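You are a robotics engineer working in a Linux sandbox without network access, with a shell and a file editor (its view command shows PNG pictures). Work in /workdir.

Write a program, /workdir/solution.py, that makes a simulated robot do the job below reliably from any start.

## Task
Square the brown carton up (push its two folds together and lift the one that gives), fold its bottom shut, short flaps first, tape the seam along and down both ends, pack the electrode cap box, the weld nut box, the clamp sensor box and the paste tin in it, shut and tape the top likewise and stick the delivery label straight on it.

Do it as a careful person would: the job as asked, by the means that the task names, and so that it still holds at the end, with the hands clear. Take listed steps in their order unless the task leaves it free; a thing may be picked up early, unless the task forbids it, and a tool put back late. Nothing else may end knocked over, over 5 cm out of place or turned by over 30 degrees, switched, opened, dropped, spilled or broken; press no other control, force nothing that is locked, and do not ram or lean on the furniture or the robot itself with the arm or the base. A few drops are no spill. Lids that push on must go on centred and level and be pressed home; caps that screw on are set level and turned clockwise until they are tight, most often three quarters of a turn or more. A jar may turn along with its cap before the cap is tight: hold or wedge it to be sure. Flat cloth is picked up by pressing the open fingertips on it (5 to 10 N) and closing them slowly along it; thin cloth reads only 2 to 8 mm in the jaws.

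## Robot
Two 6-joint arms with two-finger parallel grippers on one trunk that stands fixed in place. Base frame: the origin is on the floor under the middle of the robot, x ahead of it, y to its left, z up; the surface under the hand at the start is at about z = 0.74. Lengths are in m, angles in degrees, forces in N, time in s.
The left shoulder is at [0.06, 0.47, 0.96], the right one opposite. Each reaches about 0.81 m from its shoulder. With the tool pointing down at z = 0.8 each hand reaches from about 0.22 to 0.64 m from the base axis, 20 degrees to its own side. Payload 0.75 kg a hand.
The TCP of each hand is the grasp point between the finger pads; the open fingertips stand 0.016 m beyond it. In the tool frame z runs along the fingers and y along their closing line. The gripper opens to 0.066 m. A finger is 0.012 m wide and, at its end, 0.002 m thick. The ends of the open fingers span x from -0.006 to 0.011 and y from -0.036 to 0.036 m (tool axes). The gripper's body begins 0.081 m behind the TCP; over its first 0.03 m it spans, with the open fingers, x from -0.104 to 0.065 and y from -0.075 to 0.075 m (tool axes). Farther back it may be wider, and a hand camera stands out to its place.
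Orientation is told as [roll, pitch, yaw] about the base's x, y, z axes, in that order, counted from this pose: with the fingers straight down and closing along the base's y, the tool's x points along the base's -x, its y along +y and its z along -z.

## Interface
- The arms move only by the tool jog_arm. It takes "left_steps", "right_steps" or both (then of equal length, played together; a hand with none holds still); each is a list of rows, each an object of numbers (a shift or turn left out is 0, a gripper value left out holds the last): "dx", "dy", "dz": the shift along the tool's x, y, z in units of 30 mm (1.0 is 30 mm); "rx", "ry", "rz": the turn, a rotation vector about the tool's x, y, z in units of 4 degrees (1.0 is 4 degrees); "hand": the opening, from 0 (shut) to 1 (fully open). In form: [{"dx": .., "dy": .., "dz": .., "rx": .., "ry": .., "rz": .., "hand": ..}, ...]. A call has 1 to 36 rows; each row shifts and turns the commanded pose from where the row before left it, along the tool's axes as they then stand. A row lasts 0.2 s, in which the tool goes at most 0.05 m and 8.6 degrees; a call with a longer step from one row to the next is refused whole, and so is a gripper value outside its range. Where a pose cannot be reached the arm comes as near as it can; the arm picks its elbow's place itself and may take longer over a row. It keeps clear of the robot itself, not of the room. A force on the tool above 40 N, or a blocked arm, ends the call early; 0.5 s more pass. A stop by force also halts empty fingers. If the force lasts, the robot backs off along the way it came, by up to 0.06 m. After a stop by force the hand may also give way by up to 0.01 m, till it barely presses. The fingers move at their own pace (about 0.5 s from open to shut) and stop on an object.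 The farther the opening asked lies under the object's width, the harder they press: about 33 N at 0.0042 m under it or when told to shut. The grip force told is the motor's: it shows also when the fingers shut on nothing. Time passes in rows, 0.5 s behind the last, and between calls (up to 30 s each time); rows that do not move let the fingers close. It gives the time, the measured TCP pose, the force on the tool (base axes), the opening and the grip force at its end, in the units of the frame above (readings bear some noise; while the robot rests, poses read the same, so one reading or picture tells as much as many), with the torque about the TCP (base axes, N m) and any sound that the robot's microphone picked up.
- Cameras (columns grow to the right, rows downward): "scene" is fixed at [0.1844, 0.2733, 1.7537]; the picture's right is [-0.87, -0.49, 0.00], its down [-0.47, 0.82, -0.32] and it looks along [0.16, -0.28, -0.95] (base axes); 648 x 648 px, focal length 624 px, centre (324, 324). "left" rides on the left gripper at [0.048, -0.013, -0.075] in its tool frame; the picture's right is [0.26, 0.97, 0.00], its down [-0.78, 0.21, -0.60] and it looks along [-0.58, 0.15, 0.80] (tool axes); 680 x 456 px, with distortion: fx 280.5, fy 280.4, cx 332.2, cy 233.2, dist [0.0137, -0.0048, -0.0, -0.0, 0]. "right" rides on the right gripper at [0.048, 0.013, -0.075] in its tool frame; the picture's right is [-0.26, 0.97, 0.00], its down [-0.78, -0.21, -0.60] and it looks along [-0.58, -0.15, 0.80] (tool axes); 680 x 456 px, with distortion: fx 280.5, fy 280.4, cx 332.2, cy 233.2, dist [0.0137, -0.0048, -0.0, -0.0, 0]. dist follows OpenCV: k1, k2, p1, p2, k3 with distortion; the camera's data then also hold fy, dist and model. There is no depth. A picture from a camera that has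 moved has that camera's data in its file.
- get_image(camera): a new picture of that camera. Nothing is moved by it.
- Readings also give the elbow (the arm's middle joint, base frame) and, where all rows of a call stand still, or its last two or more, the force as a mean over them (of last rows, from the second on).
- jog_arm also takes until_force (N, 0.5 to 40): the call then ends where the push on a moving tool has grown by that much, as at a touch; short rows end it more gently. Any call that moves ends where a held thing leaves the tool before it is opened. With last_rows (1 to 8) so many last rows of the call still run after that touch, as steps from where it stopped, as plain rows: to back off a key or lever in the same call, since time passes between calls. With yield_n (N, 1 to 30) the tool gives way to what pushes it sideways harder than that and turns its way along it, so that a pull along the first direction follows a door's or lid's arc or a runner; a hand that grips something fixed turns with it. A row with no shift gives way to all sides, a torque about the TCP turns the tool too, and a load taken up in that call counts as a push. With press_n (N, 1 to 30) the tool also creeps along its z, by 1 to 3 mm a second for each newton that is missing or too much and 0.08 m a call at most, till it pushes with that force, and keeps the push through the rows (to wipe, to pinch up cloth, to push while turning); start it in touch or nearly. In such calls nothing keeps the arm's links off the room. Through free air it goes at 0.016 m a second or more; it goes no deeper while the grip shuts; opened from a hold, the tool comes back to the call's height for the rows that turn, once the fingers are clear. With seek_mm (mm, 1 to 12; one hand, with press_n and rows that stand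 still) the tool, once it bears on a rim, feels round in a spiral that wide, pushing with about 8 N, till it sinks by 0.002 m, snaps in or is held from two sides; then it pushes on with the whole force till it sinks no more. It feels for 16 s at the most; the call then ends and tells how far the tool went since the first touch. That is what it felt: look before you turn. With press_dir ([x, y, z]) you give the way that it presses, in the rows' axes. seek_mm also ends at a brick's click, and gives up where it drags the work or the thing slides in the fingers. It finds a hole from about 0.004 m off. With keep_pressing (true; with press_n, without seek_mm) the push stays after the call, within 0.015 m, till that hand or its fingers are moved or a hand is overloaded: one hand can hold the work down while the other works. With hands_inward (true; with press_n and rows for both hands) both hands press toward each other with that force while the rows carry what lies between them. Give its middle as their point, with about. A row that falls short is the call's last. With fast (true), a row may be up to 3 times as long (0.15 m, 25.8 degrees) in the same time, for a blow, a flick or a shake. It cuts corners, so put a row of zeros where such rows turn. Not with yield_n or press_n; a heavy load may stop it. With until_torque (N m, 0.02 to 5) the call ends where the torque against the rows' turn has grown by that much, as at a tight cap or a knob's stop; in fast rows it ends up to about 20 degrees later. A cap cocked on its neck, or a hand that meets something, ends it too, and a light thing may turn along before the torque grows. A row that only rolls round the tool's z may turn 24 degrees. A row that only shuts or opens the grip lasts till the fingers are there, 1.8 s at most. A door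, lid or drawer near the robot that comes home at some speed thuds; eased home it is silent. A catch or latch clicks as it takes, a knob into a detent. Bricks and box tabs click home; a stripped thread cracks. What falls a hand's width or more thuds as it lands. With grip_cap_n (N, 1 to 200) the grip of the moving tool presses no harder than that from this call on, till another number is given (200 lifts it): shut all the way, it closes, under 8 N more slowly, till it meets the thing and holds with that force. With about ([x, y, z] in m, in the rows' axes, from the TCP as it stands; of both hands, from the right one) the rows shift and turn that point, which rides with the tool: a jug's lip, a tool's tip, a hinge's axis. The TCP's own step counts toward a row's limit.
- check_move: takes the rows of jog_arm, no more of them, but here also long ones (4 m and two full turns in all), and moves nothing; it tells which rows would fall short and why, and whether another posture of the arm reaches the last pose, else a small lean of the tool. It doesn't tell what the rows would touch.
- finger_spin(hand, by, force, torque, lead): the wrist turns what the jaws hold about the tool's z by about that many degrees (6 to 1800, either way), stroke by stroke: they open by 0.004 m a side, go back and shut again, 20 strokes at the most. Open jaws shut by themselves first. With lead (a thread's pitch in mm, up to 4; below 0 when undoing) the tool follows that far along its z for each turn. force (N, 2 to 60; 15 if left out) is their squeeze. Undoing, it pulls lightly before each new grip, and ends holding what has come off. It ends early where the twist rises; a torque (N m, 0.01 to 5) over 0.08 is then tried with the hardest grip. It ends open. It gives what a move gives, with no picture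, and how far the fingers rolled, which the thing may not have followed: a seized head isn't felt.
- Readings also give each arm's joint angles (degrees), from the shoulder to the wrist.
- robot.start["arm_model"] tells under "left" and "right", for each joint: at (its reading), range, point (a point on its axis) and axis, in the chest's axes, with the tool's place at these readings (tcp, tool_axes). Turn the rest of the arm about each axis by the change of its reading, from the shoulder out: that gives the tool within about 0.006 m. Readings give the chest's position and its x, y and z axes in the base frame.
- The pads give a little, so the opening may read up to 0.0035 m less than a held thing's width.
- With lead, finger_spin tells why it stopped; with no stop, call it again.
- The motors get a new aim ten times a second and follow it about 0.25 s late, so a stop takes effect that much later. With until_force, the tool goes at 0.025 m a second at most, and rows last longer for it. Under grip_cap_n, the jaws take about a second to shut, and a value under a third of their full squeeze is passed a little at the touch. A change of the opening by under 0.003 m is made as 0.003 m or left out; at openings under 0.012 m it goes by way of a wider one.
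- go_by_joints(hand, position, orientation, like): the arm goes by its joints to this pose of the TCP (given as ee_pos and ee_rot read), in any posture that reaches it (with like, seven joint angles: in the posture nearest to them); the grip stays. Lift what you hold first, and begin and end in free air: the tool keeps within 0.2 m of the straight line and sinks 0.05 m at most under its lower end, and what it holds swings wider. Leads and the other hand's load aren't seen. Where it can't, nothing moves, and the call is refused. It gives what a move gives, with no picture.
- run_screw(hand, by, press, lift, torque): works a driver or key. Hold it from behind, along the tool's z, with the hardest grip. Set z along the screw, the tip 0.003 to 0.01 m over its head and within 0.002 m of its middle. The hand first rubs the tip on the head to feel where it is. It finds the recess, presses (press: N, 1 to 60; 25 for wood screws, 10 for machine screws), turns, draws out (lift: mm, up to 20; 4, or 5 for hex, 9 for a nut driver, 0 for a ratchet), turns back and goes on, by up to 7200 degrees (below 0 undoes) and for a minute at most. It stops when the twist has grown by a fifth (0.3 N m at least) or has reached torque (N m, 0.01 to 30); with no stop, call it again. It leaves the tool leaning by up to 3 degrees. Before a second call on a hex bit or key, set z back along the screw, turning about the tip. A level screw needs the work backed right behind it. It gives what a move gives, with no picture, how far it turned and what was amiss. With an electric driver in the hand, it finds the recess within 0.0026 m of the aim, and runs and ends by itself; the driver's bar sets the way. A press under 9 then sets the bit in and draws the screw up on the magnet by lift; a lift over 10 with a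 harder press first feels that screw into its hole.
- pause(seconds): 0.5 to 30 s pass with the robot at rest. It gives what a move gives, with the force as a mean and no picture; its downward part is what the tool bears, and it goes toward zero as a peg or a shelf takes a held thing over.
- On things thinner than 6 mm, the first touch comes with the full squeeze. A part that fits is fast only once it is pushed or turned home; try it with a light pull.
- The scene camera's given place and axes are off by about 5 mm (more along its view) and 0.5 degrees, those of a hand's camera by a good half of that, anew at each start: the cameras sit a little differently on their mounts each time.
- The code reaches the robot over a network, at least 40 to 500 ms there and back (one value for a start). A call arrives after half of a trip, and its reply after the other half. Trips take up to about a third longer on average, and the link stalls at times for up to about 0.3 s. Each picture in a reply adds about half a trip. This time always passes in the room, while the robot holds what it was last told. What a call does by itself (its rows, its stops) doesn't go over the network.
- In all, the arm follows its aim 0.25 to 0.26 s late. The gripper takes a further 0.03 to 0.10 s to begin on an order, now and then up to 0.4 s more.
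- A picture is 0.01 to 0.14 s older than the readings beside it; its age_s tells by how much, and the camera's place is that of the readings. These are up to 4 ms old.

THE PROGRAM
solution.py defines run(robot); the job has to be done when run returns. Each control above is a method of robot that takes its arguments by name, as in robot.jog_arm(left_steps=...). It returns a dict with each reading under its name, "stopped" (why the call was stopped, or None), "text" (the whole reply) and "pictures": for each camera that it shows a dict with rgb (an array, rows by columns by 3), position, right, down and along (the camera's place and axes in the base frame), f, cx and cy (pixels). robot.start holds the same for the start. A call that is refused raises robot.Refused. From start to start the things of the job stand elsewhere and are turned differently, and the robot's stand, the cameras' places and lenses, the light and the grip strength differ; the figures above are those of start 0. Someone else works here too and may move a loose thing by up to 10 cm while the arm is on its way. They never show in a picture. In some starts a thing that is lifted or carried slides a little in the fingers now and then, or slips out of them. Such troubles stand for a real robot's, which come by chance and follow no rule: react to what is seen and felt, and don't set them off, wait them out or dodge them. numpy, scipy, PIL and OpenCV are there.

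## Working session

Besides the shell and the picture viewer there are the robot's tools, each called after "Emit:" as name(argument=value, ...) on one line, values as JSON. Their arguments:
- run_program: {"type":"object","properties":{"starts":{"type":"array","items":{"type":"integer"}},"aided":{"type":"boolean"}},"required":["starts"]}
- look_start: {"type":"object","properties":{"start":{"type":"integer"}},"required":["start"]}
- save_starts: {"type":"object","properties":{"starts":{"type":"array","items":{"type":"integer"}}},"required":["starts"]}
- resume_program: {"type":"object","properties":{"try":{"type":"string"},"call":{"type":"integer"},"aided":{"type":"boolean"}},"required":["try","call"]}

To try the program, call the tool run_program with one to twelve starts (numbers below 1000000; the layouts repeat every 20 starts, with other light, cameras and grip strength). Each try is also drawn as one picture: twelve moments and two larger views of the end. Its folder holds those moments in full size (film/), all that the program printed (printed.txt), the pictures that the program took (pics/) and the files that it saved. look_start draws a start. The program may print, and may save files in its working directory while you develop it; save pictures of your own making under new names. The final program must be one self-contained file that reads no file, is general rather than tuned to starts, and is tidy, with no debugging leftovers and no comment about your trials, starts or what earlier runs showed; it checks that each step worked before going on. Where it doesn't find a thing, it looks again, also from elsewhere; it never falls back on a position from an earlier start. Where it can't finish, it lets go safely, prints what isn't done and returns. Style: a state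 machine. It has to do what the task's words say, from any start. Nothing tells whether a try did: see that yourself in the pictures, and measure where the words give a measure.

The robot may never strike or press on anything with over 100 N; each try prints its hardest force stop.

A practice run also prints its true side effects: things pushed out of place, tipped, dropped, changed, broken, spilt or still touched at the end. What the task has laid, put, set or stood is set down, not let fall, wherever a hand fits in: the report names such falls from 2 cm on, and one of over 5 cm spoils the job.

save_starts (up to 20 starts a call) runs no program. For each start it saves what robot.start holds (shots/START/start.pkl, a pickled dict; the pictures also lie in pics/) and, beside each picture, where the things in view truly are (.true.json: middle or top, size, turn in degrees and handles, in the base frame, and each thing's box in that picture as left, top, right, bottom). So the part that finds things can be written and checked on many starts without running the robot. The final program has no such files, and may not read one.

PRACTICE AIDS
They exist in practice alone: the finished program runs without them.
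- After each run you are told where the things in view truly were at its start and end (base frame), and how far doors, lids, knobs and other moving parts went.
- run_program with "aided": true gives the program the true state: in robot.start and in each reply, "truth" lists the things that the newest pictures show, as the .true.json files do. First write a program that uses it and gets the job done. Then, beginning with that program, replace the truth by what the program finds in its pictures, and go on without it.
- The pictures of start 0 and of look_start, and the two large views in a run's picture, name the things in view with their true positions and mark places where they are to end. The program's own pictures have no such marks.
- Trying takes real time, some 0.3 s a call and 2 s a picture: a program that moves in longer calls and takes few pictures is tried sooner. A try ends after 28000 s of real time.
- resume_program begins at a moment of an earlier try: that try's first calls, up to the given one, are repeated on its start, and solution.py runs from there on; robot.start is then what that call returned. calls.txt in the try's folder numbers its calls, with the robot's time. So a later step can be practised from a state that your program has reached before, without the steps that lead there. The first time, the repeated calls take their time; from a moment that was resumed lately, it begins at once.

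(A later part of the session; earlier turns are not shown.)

```bash
cd /workdir; cat src/60_bench.py src/65_hands.py
```

```text
# ---------------------------------------------------------------- what lies on the bench

class Bench:
    """What the cameras have shown of the things on the table."""

    def __init__(self, robot, arms):
        self.robot, self.arms = robot, arms
        self.errors, self.tones = {}, {}
        self.carton = self.gun = self.label = None
        self.items = packing_list()
        self.fixtures, self.feeder, self.doubts, self.edges = [BACK_WALL], [], [], None

    def picture(self, camera):
        picture = self.robot.get_image(camera=camera)["pictures"][camera]
        view = View(camera, picture, self.arms[camera].angles if camera in SIDES else None)
        if self.errors:
            view.correct(self.errors[camera])
            view.table = self.tones[camera]
        return view

    def pictures(self, *cameras):
        return [self.picture(camera) for camera in ("scene", *cameras)]

    def calibrate(self, views):
        """Find the errors of the arms and cameras from overlapping views. Gives the landmarks seen."""
        places, sightings = landmarks(views)
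        if len(places) < 100:
            raise Failed("the pictures have too little in common")
        errors, places, agreeing = adjust(views, places, sightings)
        self.errors = dict(zip(CAMERAS, errors))
        for camera in CAMERAS:
            own = [view for view in views if view.camera == camera]
            self.tones[camera] = table_tone(own)
            for view in own:
                view.table = self.tones[camera]
        for side in SIDES:
            self.arms[side].recalibrate(self.errors[side][:6], self.errors[side][6:9])
        return places[~np.isnan(places[:, 0])]

    def things(self, *without):
        """The solids of all that stands on the table."""
        solids = self.fixtures + self.feeder
        if "items" not in without:
            solids += [item.solid() for item in self.items if item.pose and item not in without]
        if self.carton and "carton" not in without:
            solids += self.carton.solids()
        if self.gun and "gun" not in without:
            solids += [part.moved(self.gun) for part in GUN_PARTS]
        if self.label and "label" not in without:
            solids.append(Solid(self.label, LABEL_SIZE))
        return solids

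    def dropped(self, thing, pose):
        """Note that a thing has fallen from a pose, and is to be looked for under it."""
        if isinstance(thing, Item):
            thing.pose = thing.resting(place_of(pose))
        else:
            self.gun = gun_resting(place_of(pose))

    def find_table(self, views):
        """The table's edges, as the least and greatest x and y at which its tone shows."""
        ground = np.moveaxis(np.mgrid[0.1:0.7:0.005, -1.1:0.8:0.005, TABLE:TABLE + 1][..., 0], 0, -1)
        bare = np.zeros(ground.shape[:2], bool)
        for view in views:
            tone = sample(tones(view), np.where(view.depths(ground)[..., None] > 0.05, view.pixels(ground), -9)) - view.table
            bare |= (np.linalg.norm(tone[..., :2], axis=-1) < 0.05) & (tone[..., 2] > -0.6)
        top = ground[bare.mean(1) > 0.2][:, bare.mean(0) > 0.2, :2].reshape(-1, 2)
        if len(top):
            self.edges = top.min(0), top.max(0)
        return len(top) > 0

    def inset(self, points):
        """How far all the points are inside the table's edges."""
        return min((points[:, :2] - self.edges[0]).min(), (self.edges[1] - points[:, :2]).min())

    def find_leaflet(self, spots):
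        """The leaning leaflet, as the plane on which most of the high landmarks lie."""
        spots = spots[(spots[:, 2] > TABLE + 0.09) & (spots[:, 2] < TABLE + 0.28) & (spots[:, 0] > 0.4) & (spots[:, 1] < 0.15)]
        best = (0, None, None)
        for yaw in range(-30, 31, 2):
            R = turn(yaw * Z) @ turn(LEAFLET_LEAN * Y)
            local = (spots - TABLE * Z) @ R
            near = np.abs(local[:, 0] - local[:, :1]) < 0.005
            if len(spots) and near.sum(1).max() > best[0]:
                best = (near.sum(1).max(), R, local[near[near.sum(1).argmax()]])
        count, R, local = best
        if count < 15:
            return False
        depth, (low, high) = np.median(local[:, 0]), np.percentile(local[:, 1], (2, 98))
        slack = max(LEAFLET_WIDTH - (high - low), 0.02) * 0.6
        foot = Pose(TABLE * Z + level((0, 0, 0), heading(R[:, 0]))(depth / cosd(LEAFLET_LEAN) * X), R)
        self.fixtures.append(span((0, 0.2), (low - slack, high + slack), (0, LEAFLET_HEIGHT)).moved(foot))
        return True

    def find_item(self, item, views):
        """An item is known by its white label and the colour round it; only the tin's thin rim calls for a label brighter than the table."""
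        for white in ("white", "shaded white") if item.round else ("shaded white", "white"):
            place = locate(views, white, item.label, place_of(item.pose), [0] if item.round else range(0, 180, 10), 0.1, item.colour)
            if place is not None:
                item.pose = item.resting(place)
                return True
        return False

    def find_gun(self, views):
        place = locate(views, "red", lambda place: gun_pieces(gun_resting(place)), place_of(self.gun), range(0, 360, 8), 0.5, reach=0.012)
        if place is not None:
            self.gun = gun_resting(place)
        return place is not None

    def find_label(self, views):
        place = locate(views, "white", lambda place: [Solid(label_resting(place), LABEL_SIZE).corners()], place_of(self.label),
                       range(-90, 90, 6), 0.6)
        if place is not None:
            self.label = label_resting(place)
            self.feeder = [FEEDER.moved(self.label)]
        return place is not None

    def find_flat_carton(self, views):
        flat = Carton((0, 0, 0), lying=True, spread=FLAT)
        place = locate(views, "card", lambda place: flat.changed(place=place).pieces(), self.carton and self.carton.place,
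                       range(-60, 61, 4), 0.5, reach=0.012)
        if place is not None:
            self.carton = flat.changed(place=place)
        return place is not None

    def expect(self, carton, *otherwise):
        """Note how the carton should be after a move, and how else it may be till it is seen again."""
        self.carton, self.doubts = carton, list(otherwise)

    def find_carton(self, views):
        """Fit each shape that the carton may have, and keep the one that covers most card and least else."""
        def fitted(carton, place):
            def shaped(values):
                return carton.changed(place=values[:3], spread=values[3], flaps=values[4:])

            doubt = [0.01, 0.01, 4, 0.5 if carton.sealed else 6] + [0.1 if carton.lying else 6] * 4
            values, shares = fit(views, "card", lambda values: shaped(values).pieces(), [*place, carton.spread, *carton.flaps], doubt, 0.02)
            return np.sort(shares)[-2:].mean(), shaped(values)

        def searched(carton):
            yaws = carton.place[2] + np.arange(-40, 41, 5)
            place, _ = search(views[0], "card", lambda place: carton.changed(place=place).pieces(), carton.place, 0.16, yaws, cell=0.004)
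            return carton.place if place is None else place

        guesses = [self.carton] + self.doubts
        found = [fitted(guess, guess.place) for guess in guesses]
        if max(share for share, _ in found) < 0.85:
            found += [fitted(guess, searched(guess)) for guess in guesses]
        share, carton = max(found, key=lambda option: sum(coverage(view, "card", option[1].pieces()) for view in views))
        if share > 0.6:
            self.expect(carton)
        return share > 0.6

    def find_grip(self, views, grip):
        """The right tool's pose in the axes of the gun that it holds, which was `grip`; None if the views do not show it."""
        def shifted(values):
            return grip @ Pose(values[:3], turn(values[3:]))

        def pieces(values):
            return gun_pieces(self.arms.right.pose @ shifted(values).inverse(), True)

        found = [fit(views, "gun", pieces, (0, 0, 0, 0, droop, 0), (0.005, 0.002, 0.003, 1, 5, 1.5), 0.02) for droop in (0, 14, 28, 42)]
        values, shares = max(found, key=lambda option: option[1].sum())
        return shifted(values) if shares.max() > 0.45 else None

    def find_label_grip(self, views, grip):
        """The left tool's pose in the axes of the label that it holds, which was `grip`; None if the views do not show it."""
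        def slid(values):
            return Pose(LABEL_PINCH + (*values[:2], 0), turn(values[2] * Z)) @ Pose(-LABEL_PINCH)

        def pieces(values):
            label = tipped(self.arms.left.pose @ grip.inverse() @ slid(values), values[3]) @ Pose(R=turn(values[4] * X))
            return [Solid(label, LABEL_SIZE).corners()]

        found = [fit(views, "white", pieces, (0, 0, twist, 3, 0), (0.006, 0.006, 8, 8, 3)) for twist in (0, -15, 15, -30, 30)]
        values, shares = max(found, key=lambda option: sum(coverage(view, "white", pieces(option[0])) for view in views))
        print('   label in hand', values, shares)
        return slid(values).inverse() @ grip if shares.max() > 0.6 else None

    def find_stuck_label(self, views, place):
        """The pose of the label that was laid at `place` on the carton, or None."""
        found = locate(views, "white", lambda spot: [Solid(level((*spot[:2], place.p[2]), spot[2]), LABEL_SIZE).corners()],
                       place_of(place), range(0, 180, 6), 0.6)
        return None if found is None else level((*found[:2], place.p[2]), wrap(found[2] - heading(place.R[:, 0]), 180) + heading(place.R[:, 0]))

    def untaped(self, views):
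        """The parts of the seam and the end walls that, in all views which face them, look like the card beside them."""
        def contrast(view, point, normal):
            spots = self.carton.pose(point + np.outer(np.r_[-0.012:0.0121:0.004, -0.06:-0.039:0.005, 0.04:0.061:0.005], X))
            pixels = view.pixels(spots)
            if not view.shows(pixels).all() or unit(view.pose.p - spots[0]) @ self.carton.pose.R @ normal < 0.2:
                return 0
            strip, *flanks = (np.median(part, 0) for part in np.split(sample(tones(view), pixels[None])[0], (7, 12)))
            return min(norm((strip - flank) * (1, 1, 0.4)) for flank in flanks)

        stations = {"seam": [(vec(0, y, HALF_HEIGHT), Z) for y in np.linspace(-0.105, 0.105, 8)],
                    **{side + " end": [(vec(0, -s * HALF_LENGTH, HALF_HEIGHT - depth), -s * Y) for depth in (0.015, 0.035)]
                       for side, s in SIDES.items()}}
        print({part: [[round(contrast(view, *station),2) for view in views] for station in stations[part]] for part in stations})
        return [part for part in stations if any(max(contrast(view, *station) for view in views) < 0.12 for station in stations[part])]


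# ---------------------------------------------------------------- planning and looking

PARK = vec(-55, -42, 122, 0, 80, 0)


class Way:
    """A hand's keys in stages, with what was chosen for them, how well the arm gets through them, and its joint path."""

    def __init__(self, side, stages=(), choice=None, merit=-np.inf, path=None):
        self.side, self.stages, self.choice, self.merit, self.path = side, list(stages), choice, merit, path

    def moved(self, shift):
        stages = [[Key(shift @ key.pose, key.opening, shift.R @ key.push, key.pace) for key in stage] for stage in self.stages]
        return Way(self.side, stages, self.choice, self.merit, self.path)


def first_good(options, merit=lambda option: option.merit, good=0.8):
    """The first option that is good enough, else the best one."""
    best = None
    for option in options:
        if best is None or merit(option) > merit(best):
            best = option
        if merit(best) > good:
            break
    return best


def least_merit(ways):
    return min(way.merit for way in ways)


class Hands:
    """Chooses the hands' ways among the things on the bench, and takes hands and cameras where they are needed."""

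    def __init__(self, robot):
        self.arms = Arms(robot)
        self.bench = Bench(robot, self.arms)

    def choose(self, side, make, choices, clear, touched=(), good=0.8, holding=None, bend=1):
        """The way `make(choice)` for the first of the choices that the arm manages well, else for the best.

        `holding` tells what the hand will hold by then, if not what it holds now; `bend` is the side to which the wrist is best bent.
        """
        clear, touched = Crowd(clear), Crowd(list(touched) + FURNITURE)
        arm, best = copy.copy(self.arms[side]), Way(side)
        if holding:
            arm.load, arm.width = holding, holding.width
        for choice in choices:
            stages = make(choice)
            merit, path = arm.rehearse(sum(stages, []), clear, touched, bend, best.merit)
            if merit > best.merit:
                best = Way(side, stages, choice, merit, path)
            if merit > good:
                break
        return best

    def with_room(self, move):
        """Make a free move; if it finds no way, park the idle hands and try again."""
        try:
            move()
        except NoWay:
            for side in ("left", "right", "left"):
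                if self.arms[side].idle():
                    with suppress(NoWay):
                        self.park(side)
            move()

    def enter(self, *ways):
        """Take the hands to where their ways begin."""
        def move():
            for way in ways:
                arm, second = self.arms[way.side], self.arms[other(way.side)]
                crowd = Crowd(second.solids())
                if len(ways) == 1 and second.idle() and min(arm.clearance(q, crowd, arm.width) for q in way.path) < 0.012:
                    self.park(second.side)
                self.arms.travel(way.side, way.path[0], self.bench.things(), way.stages[0][0].opening)

        for way in ways:
            if way.merit < 0:
                raise Failed(f"the {way.side} hand cannot get at its work")
        self.with_room(move)

    def follow(self, *ways):
        """Go through the next stage of each way, in step."""
        self.arms.follow(**{way.side: way.stages.pop(0) for way in ways})

    def shift(self, side, shift, opening=None):
        """Move a hand straight by so much, no longer pushing."""
        goal = self.arms[side].goal
        self.arms.follow(**{side: [Key(goal), Key(goal + shift, opening, pace=0.012)]})

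    def back_off(self, side):
        """Take a hand out of whatever it may touch, in short straight steps."""
        arm = self.arms[side]
        crowd = Crowd(self.bench.things() + FURNITURE + self.arms[other(side)].solids())

        def merit(direction):
            path = arm.line(arm.q, [Key(arm.goal + length * direction) for length in (0.01, 0.025, 0.04)])
            if not path or min(map(comfort, path)) < min(0, comfort(arm.q)):
                return -np.inf
            return np.mean([arm.clearance(q, crowd, arm.width) for q in path]) + 0.006 * direction @ natural

        for _ in range(4):
            natural = -arm.goal.R[:, 2] if arm.load is NOTHING else Z
            directions = [unit(natural + aside) for aside in (0 * Z, Z, -X, Y, -Y, 2 * Y, -2 * Y, X)]
            if arm.clearance(arm.q, crowd, arm.width) < 0.025 and merit(max(directions, key=merit)) > -np.inf:
                self.shift(side, 0.04 * max(directions, key=merit))

    def watch(self, target, offsets):
        self.with_room(lambda: [self.aim(side, target, offset) for side, offset in offsets.items()])

    def aim(self, side, target, offset):
        """Take a hand's camera to about `offset` from the target, with the target clear of the fingers."""
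        arm, things = self.arms[side], self.bench.things()
        crowd = Crowd(things + FURNITURE + self.arms[other(side)].solids())
        toward = unit((shoulder(side) - target - offset) * (1, 1, 0))
        options = []
        for detour in (0 * Z, 0.06 * Z, 0.06 * toward, 0.06 * toward + 0.07 * Z, 0.14 * toward, 0.14 * toward + 0.1 * Z, 0.24 * toward):
            eye = target + offset + detour
            for roll in range(0, 360, 15):
                camera = Pose(eye, axes_zx(target - eye, vec(1, 0.2, 0.1)) @ turn(roll * Z) @ turn(-20 * X))
                q = arm.reach(camera @ CAMERA_ON_TOOL[side].inverse())
                if q is not None and comfort(q) > 0.6:
                    options.append((norm((q - arm.q) * (1, 1, 1, 0.6, 0.6, 0.4)) + 1000 * norm(detour), q))
        for _, q in sorted(options, key=lambda option: option[0]):
            if arm.clearance(q, crowd, FULL_OPENING) > 0.035:
                return self.arms.travel(side, q, things, FULL_OPENING if arm.load is NOTHING else None)
        self.park(side)

    def park(self, side):
        if np.abs(self.arms[side].q - PARK).max() > 5:
            self.arms.travel(side, PARK, self.bench.things(), FULL_OPENING if self.arms[side].load is NOTHING else None)

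    def look_round(self, name, find, target, *sides):
        """Find a thing near the target with the scene camera and these hands' cameras, from one place after another."""
        for bearing, distance, height in ((0, 0.28, 0.22), (30, 0.2, 0.3), (-30, 0.3, 0.28)):
            self.watch(target, {side: turn(SIDES[side] * (bearing - 100) * Z) @ vec(distance, 0, height) for side in sides})
            if find(self.bench.pictures(*sides)):
                return
        raise Failed(f"the {name} is not to be seen")

    def approach(self, name, find, where, plan):
        """Take the hands to the ways that `plan` gives, and give these once the thing is seen to be still there."""
        confirmed = False
        for _ in range(4):
            ways, before = plan(), where()
            sides = [way.side for way in ways]
            self.enter(*ways)
            seen = find(self.bench.pictures(*sides))
            if confirmed and not seen:
                return ways
            if not seen:
                self.look_round(name, find, before.p, *sides)
            distance, angle = before.gap(where())
            confirmed = distance < 0.012 and angle < 6
            if confirmed and seen:
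                return [way.moved(where() @ before.inverse()) for way in ways]
        raise Failed(f"the {name} does not stay in its place")
```

```bash
cd /workdir; cat src/40_fit.py; sed -n 1,130p src/50_ways.py
```

```text
# ---------------------------------------------------------------- fitting shapes to pictures

TABLE_MIDDLE = vec(0.42, -0.1)
HUES = {"card": vec(0.18, -0.19), "orange": vec(0.42, -0.36), "green": vec(-0.4, -0.16), "blue": vec(-0.35, 0.38),
        "yellow": vec(0.1, -0.55), "red": vec(0.85, 0.05), "tape": vec(0.4, -0.7)}
WHITES = {"white": 1.15, "shaded white": 0.6}


def tones(view):
    """Logarithms of red over green, blue over green and green for each pixel."""
    red, green, blue = cv2.split(np.log(cv2.GaussianBlur(view.rgb.astype(np.float32), (0, 0), 0.7) + 2))
    return np.dstack([red - green, blue - green, green])


def table_tone(views):
    """The tone in which a camera shows the bare table."""
    places = np.mgrid[0.2:0.62:0.015, -0.7:0.55:0.015, TABLE:TABLE + 1].reshape(3, -1).T
    seen = []
    for view in views:
        pixels = view.pixels(places)
        columns, rows = pixels[view.shows(pixels) & (view.depths(places) > 0.05)].round().astype(int).T
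        seen.append(tones(view)[rows, columns])
    seen = np.vstack(seen)
    seen = seen[seen[:, 2] > np.percentile(seen[:, 2], 90) - 0.5]
    tone = np.median(seen, 0)
    for radius in (0.12, 0.06, 0.04):
        tone = np.median(seen[np.linalg.norm(seen[:, :2] - tone[:2], axis=1) < radius], 0)
    return tone


def likeness(view, colour):
    """For each pixel: 1 where it has that colour, -1 where it has not, 0 where a dark part of the robot may hide it."""
    if colour not in view.maps:
        tone = tones(view) - view.table
        chroma, light = tone[..., :2], tone[..., 2]
        dark = (light < -0.6) & (chroma[..., 1] > -0.07) & (np.abs(chroma[..., 0]) < 0.2) | (light < -2.0)
        if colour in WHITES:
            table = np.exp(view.table[2] + vec(view.table[0], 0, view.table[1]))
            level = (view.rgb / table).astype(np.float32)
            like = np.clip(5 * (np.minimum(level[..., 2], 1.15 * level[..., 0]) - WHITES[colour]), -5, 1.5)
        elif colour == "gun":
            pink = np.where(light > -0.7, np.clip((chroma @ vec(1, 0.8) - 0.125) / 0.03, -1, 1), -1)
            like = np.max([likeness(view, "red"), likeness(view, "tape"), pink], 0)
            like[(chroma[..., 0] > 0.4) & (chroma[..., 1] < 0.1)] = 1
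        else:
            hue = HUES[colour]
            along, across = chroma @ hue / (hue @ hue), np.abs(chroma @ vec(-hue[1], hue[0])) / (hue @ hue)
            least = 0.7 if colour == "orange" else 0.5
            like = np.clip((along - least) / 0.25, -1, np.clip((0.2 + 0.25 * along - across) / 0.06, -1, 1))
            like[dark | (along > 2.6) & (colour == "card")] = 0
        view.maps[colour] = like.astype(np.float32)
    return view.maps[colour]


def sample(image, pixels):
    pixels = pixels.astype(np.float32)
    return cv2.remap(image, pixels[..., 0], pixels[..., 1], cv2.INTER_LINEAR)


def silhouette(pieces, size):
    """A mask of the convex hulls of some sets of pixels."""
    mask = np.zeros(size[::-1], np.uint8)
    for pixels in pieces:
        cv2.fillConvexPoly(mask, cv2.convexHull(np.round(16 * np.clip(pixels, -1e4, 1e4)).astype(np.int32)), 1, shift=4)
    return mask


def coverage(view, colour, pieces):
    """The area of some convex pieces that shows in a colour, less the area that does not."""
    mask = silhouette([view.pixels(piece) for piece in pieces if view.depths(piece).min() > 0.02], view.size)
    return float((likeness(view, colour) * mask).sum() * (view.depths(np.vstack(pieces)).mean() / view.focal[0]) ** 2)


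def search(view, colour, shape, around, radius, yaws, border=None, cell=0.0025):
    """The best match of a level shape within `radius` of a place: (x, y, yaw) and its merit, 1 at the most.

    The shape has `colour` inside, and round it another one or, if given, that of `border`.
    """
    base = np.vstack(shape(vec(*around[:2], 0)))
    height = base[:, 2].mean()

    def footprint(points):
        rays = points - view.pose.p
        return ((view.pose.p + rays * (height - view.pose.p[2]) / rays[:, 2:])[:, :2] - around[:2]) / cell

    if view.pose.p[2] < base[:, 2].max() + max(0.05, np.ptp(base[:, 2])):
        return None, -np.inf
    half = int(1.1 * np.linalg.norm(footprint(base), axis=1).max()) + 7
    steps = np.arange(-half - int(radius / cell), half + int(radius / cell) + 1) * cell
    ground = np.stack([*np.meshgrid(around[0] + steps, around[1] + steps), np.full((len(steps),) * 2, height)], -1)
    pixels = np.where(view.depths(ground)[..., None] > 0.03, view.pixels(ground), -9)
    within = sample(likeness(view, colour), pixels)
    if colour in WHITES:
        within = np.clip(cv2.morphologyEx(within, cv2.MORPH_CLOSE, np.ones((3, 3))), -1, 1)
    beside = -within if border is None else 2 * np.maximum(sample(likeness(view, border), pixels), 0) - 1
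    best = (None, -np.inf)
    for yaw in yaws:
        inside = silhouette([footprint(piece) + half for piece in shape(vec(*around[:2], yaw))], (2 * half + 1,) * 2)
        ring = cv2.dilate(inside, np.ones((9, 9) if border is None else (5, 5))) - inside
        merits = sum(cv2.matchTemplate(image, (part / (2 * part.sum())).astype(np.float32), cv2.TM_CCORR)
                     for image, part in ((within, inside), (beside, ring)))
        _, merit, _, (column, row) = cv2.minMaxLoc(merits)
        if merit > best[1]:
            best = (vec(*ground[row + half, column + half, :2], yaw), merit)
    return best


def outline(view, pieces):
    """Points on the outline of some convex pieces, as mixtures of their corners, and the outward normals there."""
    first = np.cumsum([0] + [len(piece) for piece in pieces])
    ahead = [i for i, piece in enumerate(pieces) if view.depths(piece).min() > 0.02]
    corners = view.pixels(np.vstack(pieces))
    mixtures, normals = [np.zeros((0, first[-1]))], [np.zeros((0, 2))]
    for i in ahead:
        hull = first[i] + cv2.convexHull(corners[first[i]:first[i + 1]].astype(np.float32), returnPoints=False).ravel()
        for a, b in zip(hull, np.roll(hull, -1)):
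            edge = corners[b] - corners[a]
            count = min(int(norm(edge) / 4 + 0.6), 60)
            mixture = np.zeros((count, first[-1]))
            mixture[:, b] = (np.arange(count) + 0.5) / max(count, 1)
            mixture[:, a] = 1 - mixture[:, b]
            mixtures.append(mixture)
            normals.append(np.tile(vec(edge[1], -edge[0]) / max(norm(edge), 1e-9), (count, 1)))
    mixtures, normals = np.vstack(mixtures), np.vstack(normals)
    pixels = view.pixels(mixtures @ np.vstack(pieces))
    mixtures, normals, pixels = (part[view.shows(pixels, 8)] for part in (mixtures, normals, pixels))
    if len(pixels):
        mask = silhouette([corners[first[i]:first[i + 1]] for i in ahead], view.size)
        free = ~sample(mask, pixels[:, None] + normals[:, None] * vec(2, 4, 6)[:, None]).any(1)
        mixtures, normals = mixtures[free], normals[free]
    return mixtures, normals


def bordered(view, colour, pieces):
    """The share of the outline of some convex pieces that has a colour just outside it."""
    mixtures, normals = outline(view, pieces)
    if len(normals) < 8:
        return 0
    points = mixtures @ np.vstack(pieces)
    steps = np.outer(view.focal[0] / view.depths(points), np.linspace(0, 0.005, 6))
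    return np.mean(sample(likeness(view, colour), view.pixels(points)[:, None] + normals[:, None] * steps[..., None]).max(1) > 0)


def edge_offsets(like, pixels, normals, reach):
    """How far along each normal the nearest strong step from 1 to -1 lies, and whether there is one."""
    steps = np.arange(-np.ceil(reach.max()) - 4, np.ceil(reach.max()) + 4.1, 0.5)
    profiles = sample(like, pixels[:, None] + normals[:, None] * steps[:, None])
    kernel = np.r_[np.ones(5), 0, -np.ones(5)] / 5
    drops = cv2.filter2D(profiles, -1, kernel[None].astype(np.float32))
    peaks = (drops >= np.roll(drops, 1, 1)) & (drops >= np.roll(drops, -1, 1)) & (drops > 1.1)
    peaks &= np.abs(steps) <= reach[:, None]
    best = np.argmax(peaks * (drops + 1 - np.abs(steps) / reach[:, None]), 1)
    near = np.maximum(drops - 0.8 * drops[np.arange(len(best)), best, None], 0) * (np.abs(steps - steps[best, None]) < 2)
    return (near * steps).sum(1) / np.maximum(near.sum(1), 1e-9), peaks.any(1)


def fit(views, colour, shape, guess, spread, reach=0.015):
    """Adjust a shape's values till its outline lies on the edges in the views.

    `shape(values)` gives convex pieces as arrays of corners; `spread` tells how far each value may be off.
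    Gives the values and, for each view, the share of the unhidden outline that agrees.
    """
    guess, spread = np.array(guess, float), np.array(spread, float)
    change, shares = np.zeros(len(guess)), np.zeros(len(views))
    for limit in np.geomspace(reach, 0.003, 6):
        values = guess + spread * change
        pieces = shape(values)
        corners = np.vstack(pieces)
        moved = [np.vstack(shape(values + 0.01 * step)) for step in np.diag(spread)]
        slopes, misses = [np.zeros((0, len(guess)))], [np.zeros(0)]
        for i, view in enumerate(views):
            mixtures, normals = outline(view, pieces)
            shares[i] = 0
            if len(normals) < 8:
                continue
            like = likeness(view, colour)
            pixels = view.pixels(mixtures @ corners)
            scale = view.depths(mixtures @ corners) / view.focal[0]
            offsets, found = edge_offsets(like, pixels, normals, np.maximum(limit / scale, 2))
            sides = sample(like, pixels[:, None] + normals[:, None] * vec(-3, 3)[:, None])
            shares[i] = found.sum() / max(np.sum(found | (np.abs(sides).min(1) > 0.3)), len(found) / 3)
            if shares[i] > 0.4:
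                slope = [((view.pixels(mixtures @ shifted) - pixels) * normals).sum(1) for shifted in moved]
                slopes.append((100 * np.array(slope) * scale).T[found])
                misses.append((offsets * scale)[found])
        slopes, misses, step = np.vstack(slopes), np.concatenate(misses), np.zeros(len(guess))
        for _ in range(6):
            weights = 1 / (0.002 ** 2 + (limit / 4) ** 2) / (1 + ((misses - slopes @ step) / (limit / 3)) ** 2)
            step = np.linalg.solve(slopes.T * weights @ slopes + np.eye(len(guess)), slopes.T * weights @ misses - change)
        change += step
    return guess + spread * change, shares


def locate(views, colour, shape, known, yaws, least, border=None, reach=0.006):
    """(x, y, yaw) of a level shape, at the place that the views bear out best; None if they do not show it.

    A shape with a `known` place is looked for there first, and then round about it.
    """
    def fitted(guess):
        place, shares = fit(views, colour, shape, guess, (0.01, 0.01, 8), reach)
        if border and not any(bordered(view, border, shape(place)) > 0.25 for view in views):
            shares[:] = 0
        return np.sum(shares[shares > 0.55] ** 4), shares.max(), place

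    found = []
    if known is not None:
        support, share, place = fitted(known)
        if share > 0.93:
            return place
        if share > 0.8:
            found.append((support, place))
    for view in views:
        guess, merit = search(view, colour, shape, *((TABLE_MIDDLE, 0.6) if known is None else (known, 0.22)), yaws, border)
        if merit > least / 2:
            guess, merit = search(view, colour, shape, guess, np.ptp(np.vstack(shape(guess)), axis=0).max() / 2, yaws, border)
        if merit > least:
            support, share, place = fitted(guess)
            if support > 0.13:
                found.append((support, place))
            if support > 0.5 * min(len(views), 4):
                break
    return max(found, key=lambda option: option[0], default=(0, None))[1]


# ---------------------------------------------------------------- the hands' ways

SKIMMING, LAST_STRETCH = 0.0015, 0.015


def leaning(side, tilt, spin=0.0):
    """Tool axes that point `tilt` degrees from straight down toward the other arm, closing along x till spun."""
    s = SIDES[side]
    return axes_zx((0, s * sind(tilt), -cosd(tilt)), vec(0, -s * cosd(tilt), -sind(tilt))) @ turn(spin * Z)


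def opening_way(side, carton, goal, slant, along, lean=40, rise=0.006):
    """Come down to the table beside a fold of the lying carton; squeeze the folds; lift the right one; swing it up.

    A flat carton gives only to a push right at its creases, so the fingertips bear there, the right one `rise` over
    the table, and it is opened half way. Else the right finger bears with its flank, and the underside is dragged to `goal`.
    """
    tip = vec(0.0025 + 0.0085 * np.sign(slant), 0, 0.016)
    start, underside = carton.spread, carton.underside() @ Pose(0.003 * Y)

    def key(angle, force, gap=0.0, height=None, down=0, pace=0.008):
        frame = underside if carton.is_flat() else underside.toward(goal, np.interp(angle, (max(start, 37), max(start + 1, 75)), (0, 1)))
        upper = vec(along, -LENGTH / 2 - WIDTH * cosd(angle), CARD + WIDTH * sind(angle))
        lower = vec(along, LENGTH / 2, CARD)
        if side == "left":
            point, force = vec(along, LENGTH / 2 + 0.005 + 0.3 * gap, SKIMMING + np.interp(angle, (30, 40), (0, 0.003))), min(force, 14)
            R = from_euler((np.interp(angle, (60, 90), (-lean, -42)), 0, np.interp(angle, (45, 80), (slant, 0))))
        elif carton.is_flat():
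            point, R, down = upper - (0, 0.002 + gap, CARD + WIDTH * sind(start) - rise), from_euler((35, 0, -slant)), 0
        else:
            point, R, down = upper - (0, 0.004 + gap, 0.01), from_euler((10 - 0.15 * angle, -slant, 0)), 0
        point[2] = point[2] if height is None else height
        return Key(frame @ tool_at(point, R, tip), 0, frame.R @ (SIDES[side] * force * unit(lower - upper) - down * Z), pace)

    over = 0.07 + WIDTH * sind(start) * (side == "right")
    lowest = SKIMMING if side == "left" or carton.is_flat() else None
    arrive = [key(start, 0, 0.02, over), key(start, 0, 0.017, lowest and 0.012, pace=0.012), key(start, 0, 0.017, lowest, pace=0.003)]
    squeeze = [key(start, 0, 0.017, lowest and 0.009), key(start, 0, 0.012, down=3, pace=0.004), key(start, 0, down=3, pace=0.004),
               key(start, 10, down=3)] + [key(start, 16, down=3)] * 2 * carton.is_flat()
    forces = {6: 16, 9: 18, 12: 16, 16: 13, 22: 11, 30: 8, 37: 6, 45: 5, 55: 4, 65: 4, 75: 3, 83: 3, 90: 3}
    lift = [key(angle, force, down=3, pace=0.003 if angle < 15 else 0.006) for angle, force in forces.items() if start < angle <= 30]
    swing = [key(angle, force) for angle, force in forces.items() if max(start, 30) < angle <= (45 if carton.is_flat() else 90)]
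    leave = [key(30, 4), key(20, 0), key(20, 0, 0.03, 0.01 if side == "left" else None), key(20, 0, 0.03, over + 0.02)]
    return [arrive, squeeze, lift, swing] + [leave] * carton.is_flat()


def sliding_keys(squeeze, shift):
    """Take the flat carton between the fingertips as for a squeeze, slide it along the table and leave it."""
    moved = [Key(key.pose + shift, 0, key.push, 0.005) for key in squeeze[3::-1]]
    return squeeze[:4] + moved + [Key(moved[-1].pose + 0.06 * Z)]


def creasing_way(underside, slant, along, farthest=135):
    """The right hand bears on the lying carton's upper right fold; it rocks that past square, so that it stays square."""
    def key(angle, press, off=0.0):
        radial = vec(0, -cosd(angle), sind(angle))
        fold = vec(along, -LENGTH / 2 - 0.002 - off, 0.0055 + off) + WIDTH * radial
        return Key(underside @ tool_at(fold, from_euler((-30, -slant, 0)), vec(0.0025, 0.005, 0.0013)), 0, -press * underside.R @ radial, 0.008)

    return [[key(93, 0), key(96, 5)], [key(angle, 5) for angle in np.linspace(105, farthest, 4)],
            [key(angle, 0) for angle in np.linspace(farthest, 88, 5)] + [key(88, 0, 0.03)]]


def carrying_way(side, start, end, contact, roll, spin):
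    """Pinch the carton between its end walls, lift it, roll it about its length and set it down.

    `start` and `end` are the level poses of its middle, `contact` is where the hands bear, counted from
    there. The left hand is a pivot; the right one turns the carton with its two open fingers.
    """
    s = SIDES[side]

    def key(middle, rolled=0.0, force=14.0, gap=0.002, pace=0.012):
        point = turn(rolled * Y) @ contact - s * (LENGTH / 2 + CARD / 2 + gap) * Y
        if side == "left" or not roll:
            R, opening = leaning(side, 50, spin), 0
        else:
            R, opening = turn((spin + rolled) * Y) @ leaning(side, 90 - 12 * cosd(spin + rolled)), 0.055
        return Key(middle @ tool_at(point, R), opening, s * force * middle.R[:, 1], pace)

    height = 0.95 if roll else start.p[2] + 0.025
    lifted, above = (Pose((*pose.p[:2], height), pose.R) for pose in (start, end))
    turning = lifted.toward(above, 0.5) if not roll else Pose((max(end.p[0], 0.36), *above.p[1:]), start.toward(end, 0.5).R)
    keys = [key(start, force=0, gap=0.025), key(start, force=0, pace=0.006), key(start), key(start), key(lifted)]
    keys += [key(turning, rolled) for rolled in np.linspace(0, roll, 1 + abs(roll) // 30)]
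    return [keys + [key(above, roll), key(end + 0.012 * Z, roll), key(end + -0.001 * Z, roll, pace=0.005),
                    key(end, roll, 0), key(end, roll, 0, 0.025, 0.006)]]


def short_flap_way(side, carton, bearing):
    """Fold a short flap in with one finger, rolling the hand so that the other brings the front flap over it; draw out."""
    s = SIDES[side]
    wall = carton.flap(1, side, 0) @ Pose(R=turn(s * 90 * Z))

    def key(angle, spin=0, opening=FULL_OPENING, gap=0.004, inward=0, down=0, out=0.0, pace=0.015):
        radius = np.interp(angle, (0, 90), (0.05, 0.035))
        tip = vec(-0.034, s * (radius * sind(angle) - gap * cosd(angle) - out), radius * cosd(angle) + gap * sind(angle) + 0.4 * out)
        pose = Pose(wall(tip), carton.pose.R @ turn(bearing * Z) @ leaning(side, 62, s * spin)) @ Pose((0, s * (opening / 2 + 0.001), -0.016))
        return Key(pose, opening, wall.R @ vec(0, s * inward, -down), pace)

    outside, inside = key(90, 90, gap=0.008, out=0.09, pace=0.01), key(90, 90, gap=0.008, pace=0.01)
    keys = [outside, inside]
    if not carton.short_flaps_in():
        keys = [key(0, gap=0.03), key(0, gap=0.008, pace=0.01)]
        keys += [key(angle, inward=np.interp(angle, (0, 42, 98), (0, 4, 0)), down=6 * angle / 98) for angle in range(7, 99, 7)]
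        keys += [key(98, spin, gap=0.002, down=6) for spin in (30, 60)]
    keys += [key(98, 90, opening, gap=0.002, down=6) for opening in (FULL_OPENING, 0.022, 0.022)]
    return [keys, [key(98, 90, gap=0.002, down=4), inside, outside]]


def back_flap_way(carton, slant):
    """The right hand comes round the back flap's edge; swings it most of the way down; slips off it."""
    def key(angle, opening, out=0.0, down=0):
        flap = carton.flap(1, "back", angle)
        ahead = cosd(slant) * flap.R[:, 1] - sind(slant) * flap.R[:, 2]
        return Key(Pose(flap(0, -0.115, 0.066) - out * ahead, axes_zy(ahead, flap.R[:, 0])), opening, -down * Z, 0.012)

    start = min(carton.flaps[2], 70)
    return [[key(start, 0.04, 0.05), key(start, 0.04)], [key(angle, 0, down=4) for angle in np.linspace(start, 75, 7)[1:]],
            [key(75, 0.012), key(75, 0.012), key(75, 0.012, 0.05)]]


def holding_way(carton, tilt):
    """The left hand presses both long flaps shut, with a finger on each."""
    return [[Key(tool_at(carton.pose(0, 0.085, HALF_HEIGHT + height), carton.pose.R @ leaning("left", tilt)), FULL_OPENING, -down * Z, 0.004)
             for height, down in ((0.035, 0), (0.002, 18))]]


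def front_flap_way(carton, tilt):
```

```bash
cd /workdir; sed -n 130,234p src/50_ways.py | grep -n -A14 "def lowering_way\|def packing_way"; grep -n "^class \|    def \|^def " src/20_arms.py; sed -n '/^class Arms/,$p' src/20_arms.py
```

```text
58:def lowering_way(pose, opening, height=0.08):
59-    """Come straight down to a pose."""
60-    return [[Key(pose + rise * Z, opening, pace=pace) for rise, pace in ((height, 0.015), (0.04, 0.012), (LAST_STRETCH, 0.005), (0, 0.005))]]
61-
62-
63:def packing_way(carton, item, grip, spin, lean):
64-    """Lower an item into its corner of the carton. The hand leans toward the middle, and keeps there till it is between the flaps."""
65-    across, along = item.slot
66-    R = turn(-across * 19 * Y) @ turn(along * lean * X) @ turn(spin * Z)
67-    rest = vec(across * 0.039, along * 0.052, 2 * CARD - HALF_HEIGHT + (np.abs(R[2]) @ item.size) / 2)
68-    stops = (((0.5, 0.5), 0.21, 0.015), ((0.75, 0.85), 0.1, 0.012), ((0.72, 0.95), 0.037, 0.008), ((1, 1), LAST_STRETCH, 0.004), ((1, 1), 0, 0.004))
69-    return [[Key(carton.pose @ Pose(rest * (*outward, 1) + rise * Z, R) @ grip, None, pace=pace) for outward, rise, pace in stops]]
70-
71-
72-def label_grip(skew, flip):
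73-    """The tool's pose in the label's axes as it pinches the label's near end by its faces."""
74-    return tool_at(LABEL_PINCH, turn(skew * Z) @ axes_zy(X, flip * Z))
75-
76-
77-def tipped(label, pitch, shift=0 * Z):
14:def shoulder(side):
18:def chain(side, q):
33:def forward(side, q):
37:def postures(side, pose):
54:def inverse(side, pose, near=None):
60:class Load:
63:    def __init__(self, thing, grip, width, solids, mass=0.0, centre=(0, 0, 0), point=None):
74:def weight_torques(side, q, load):
86:def push_torques(side, q, force, point):
92:def comfort(q):
97:def least_bend(a, b):
104:class Key:
110:    def __init__(self, pose, opening=None, push=(0, 0, 0), pace=0.015):
113:    def rows_to(self, key, point):
118:    def toward(self, key, part, point):
124:def filled_in(keys):
134:class Arm:
137:    def __init__(self, side):
142:    def recalibrate(self, zero, shift):
146:    def read(self, reply):
150:    def at(self, q):
153:    def reach(self, pose, near=None):
157:    def pose(self):
161:    def goal(self):
165:    def key(self):
168:    def idle(self):
171:    def has_lost_load(self):
174:    def take_measured(self):
180:    def command_for(self, q):
191:    def row_to(self, pose, opening):
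199:    def frames(self, q):
203:    def solids(self, q=None, width=None):
208:    def clearance(self, q, crowd, width):
214:    def line(self, start, keys):
223:    def rehearse(self, keys, clear, touched, bend, bar):
246:def other(side):
250:def joint_steps(side, start, end, step, swing):
258:def flips(a, b):
262:def bent(q, like):
267:def through(stops):
275:def find_route(arm, end, crowd, width, margin, barred):
283:    def free(a, b):
296:    def aside(q):
305:    def cost(route):
317:class Arms:
320:    def __init__(self, robot):
328:    def __getitem__(self, side):
331:    def note(self, reply):
336:    def anchor(self, side, q):
351:    def jog(self, **arguments):
358:    def check(self, reply):
370:    def play(self, paths):
396:    def follow(self, **tracks):
410:    def travel(self, side, end, things, opening=None, margin=0.025, barred=()):
438:    def sink(self, side, depth, step):
448:    def grip(self, side, opening, force=200):
452:    def wait(self, seconds):
class Arms:
    """Both arms, moved together through jog_arm."""

    def __init__(self, robot):
        self.robot = robot
        self.left, self.right = Arm("left"), Arm("right")
        self.sounds = Counter()
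        self.note(robot.start)
        self.left.take_measured()
        self.right.take_measured()

    def __getitem__(self, side):
        return getattr(self, side)

    def note(self, reply):
        self.left.read(reply)
        self.right.read(reply)
        self.sounds.update(re.findall(r"\w+", " ".join(re.findall(r"heard:(.*)", reply.get("text", "")))))

    def anchor(self, side, q):
        """Send a free arm by its joints to a goal near by, so that later steps count from a known place; tells whether it went."""
        arm = self[side]
        aimed = copy.copy(arm)
        command = aimed.command_for(q)
        pose = forward(side, command)
        try:
            reply = self.robot.go_by_joints(hand=side, position=pose.p.tolist(), orientation=to_euler(pose.R).tolist(),
                                            like=np.insert(command, 2, 0).tolist())
        except self.robot.Refused:
            return False
        arm.q, arm.lead, arm.sent, arm.adrift = q, aimed.lead, pose, False
        self.check(reply)
        return True

    def jog(self, **arguments):
        try:
            reply = self.robot.jog_arm(**arguments)
        except self.robot.Refused as refusal:
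            reply = dict(self.robot.pause(seconds=0.5), stopped=f"refused: {refusal}")
        self.check(reply)

    def check(self, reply):
        """See that a move has run to its end with nothing lost."""
        self.note(reply)
        if reply["stopped"]:
            self.left.take_measured()
            self.right.take_measured()
            raise Stopped(reply["stopped"])
        for side in SIDES:
            self[side].adrift |= f"{side} hand out of reach" in reply["text"]
            if self[side].has_lost_load():
                raise Failed(f"the {self[side].load.thing} has slipped out of the {side} hand")

    def play(self, paths):
        """Run equally long paths of joint angles, each with an opening and a push."""
        standing = {side: (self[side].q, self[side].opening, self[side].push) for side in SIDES}
        rows, owners = {side: [] for side in paths}, []
        for index, moments in enumerate(zip(*paths.values())):
            targets, count = {}, 1
            for side, (q, _, push) in zip(paths, moments):
                arm = self[side]
                arm.push, swing = push, np.abs(q - arm.q).max()
                targets[side] = forward(side, arm.command_for(q))
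                distance, angle = arm.sent.gap(targets[side])
                count = max(count, distance / 0.048, angle / 8.3, swing / 12.5)
            for left in range(int(np.ceil(count)), 0, -1):
                owners.append(index)
                for side, (_, opening, _) in zip(paths, moments):
                    rows[side].append(self[side].row_to(self[side].sent.toward(targets[side], 1 / left), opening))
        for first in range(0, len(owners), 36):
            try:
                self.jog(**{side + "_steps": rows[side][first:first + 36] for side in paths})
            except Stopped as stop:
                brushed = re.search(r"row (\d+) \((left|right) hand\): the held thing left", str(stop))
                if not brushed or self[brushed[2]].load is not NOTHING:
                    raise
                index = owners[min(first + int(brushed[1]), len(owners)) - 1]
                return self.play({side: paths.get(side, [standing[side]] * (owners[-1] + 1))[index:] for side in SIDES})

    def follow(self, **tracks):
        """Move one hand or both, in step, straight from key to key."""
        between = {side: [] for side in tracks}
        at = {side: self[side].key for side in tracks}
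        for keys in zip(*tracks.values()):
            count = max(at[side].rows_to(key, self[side].load.point) for side, key in zip(tracks, keys))
            for side, key in zip(tracks, keys):
                between[side] += [at[side].toward(key, i / count, self[side].load.point) for i in range(1, count + 1)]
                at[side] = key
        paths = {side: self[side].line(self[side].q, keys) for side, keys in between.items()}
        if None in paths.values():
            raise Failed("an arm cannot follow its path")
        self.play({side: [(q, key.opening, key.push) for q, key in zip(paths[side], between[side])] for side in tracks})

    def travel(self, side, end, things, opening=None, margin=0.025, barred=()):
        """A free move to joint angles, round the things and the other arm."""
        arm = self[side]
        crowd = Crowd(things + FURNITURE + self[other(side)].solids())
        if arm.clearance(end, crowd, arm.width if opening is None else opening) < 0 or len(barred) > 4:
            raise NoWay(f"there is no room where the {side} hand is to go")
        narrow = arm.width if opening is None else min(arm.width, opening)
        narrowing = opening if narrow == opening else None
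        stops = find_route(arm, end, crowd, narrow, margin, barred)
        path = [arm.q] * (1 + int((arm.width - narrow) / 0.04))
        for a, b in zip(stops, stops[1:]):
            if flips(a, b):
                # Rows cannot tell the arm how to pass through a straight wrist; it does that by its joints.
                self.play({side: [(q, narrowing, 0 * Z) for q in path]})
                if not self.anchor(side, b):
                    return self.travel(side, end, things, opening, margin, (*barred, arm.goal.p))
                path = []
            elif arm.load is NOTHING:
                path += joint_steps(side, a, b, 0.04, 7.5)
            else:
                path += [a + (b - a) * sind(angle) ** 2 for angle in np.linspace(0, 90, 3 + len(joint_steps(side, a, b, 0.02, 4)))]
        self.play({side: [(q, narrowing, 0 * Z) for q in path] + [(end, opening, 0 * Z)] * 2 * (narrowing != opening)})
        astray = norm(arm.pose.p - arm.goal.p) > 0.009 or np.abs(arm.angles + arm.zero - end).max() > 10
        if (arm.adrift or astray) and not self.anchor(side, end) and astray:
            self.left.take_measured()
            self.right.take_measured()
            raise Failed(f"the {side} arm has not got where it was to go")

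    def sink(self, side, depth, step):
        """Lower a hand step by step, by `depth` at the most; tells whether it is held up."""
        arm = self[side]
        start, free, lag = arm.goal, arm.force[2], max((arm.pose.p - arm.goal.p)[2], 0)
        for down in np.arange(step, depth + step / 2, step):
            self.follow(**{side: [Key(start + -down * Z)]})
            if (arm.pose.p - arm.goal.p)[2] > lag + 0.002 or arm.force[2] > free + 10:
                return True
        return False

    def grip(self, side, opening, force=200):
        self[side].opening = opening
        self.jog(grip_cap_n=force, **{side + "_steps": [{"hand": float(np.clip(opening / FULL_OPENING, 0, 1))}]})

    def wait(self, seconds):
        self.note(self.robot.pause(seconds=seconds))
```

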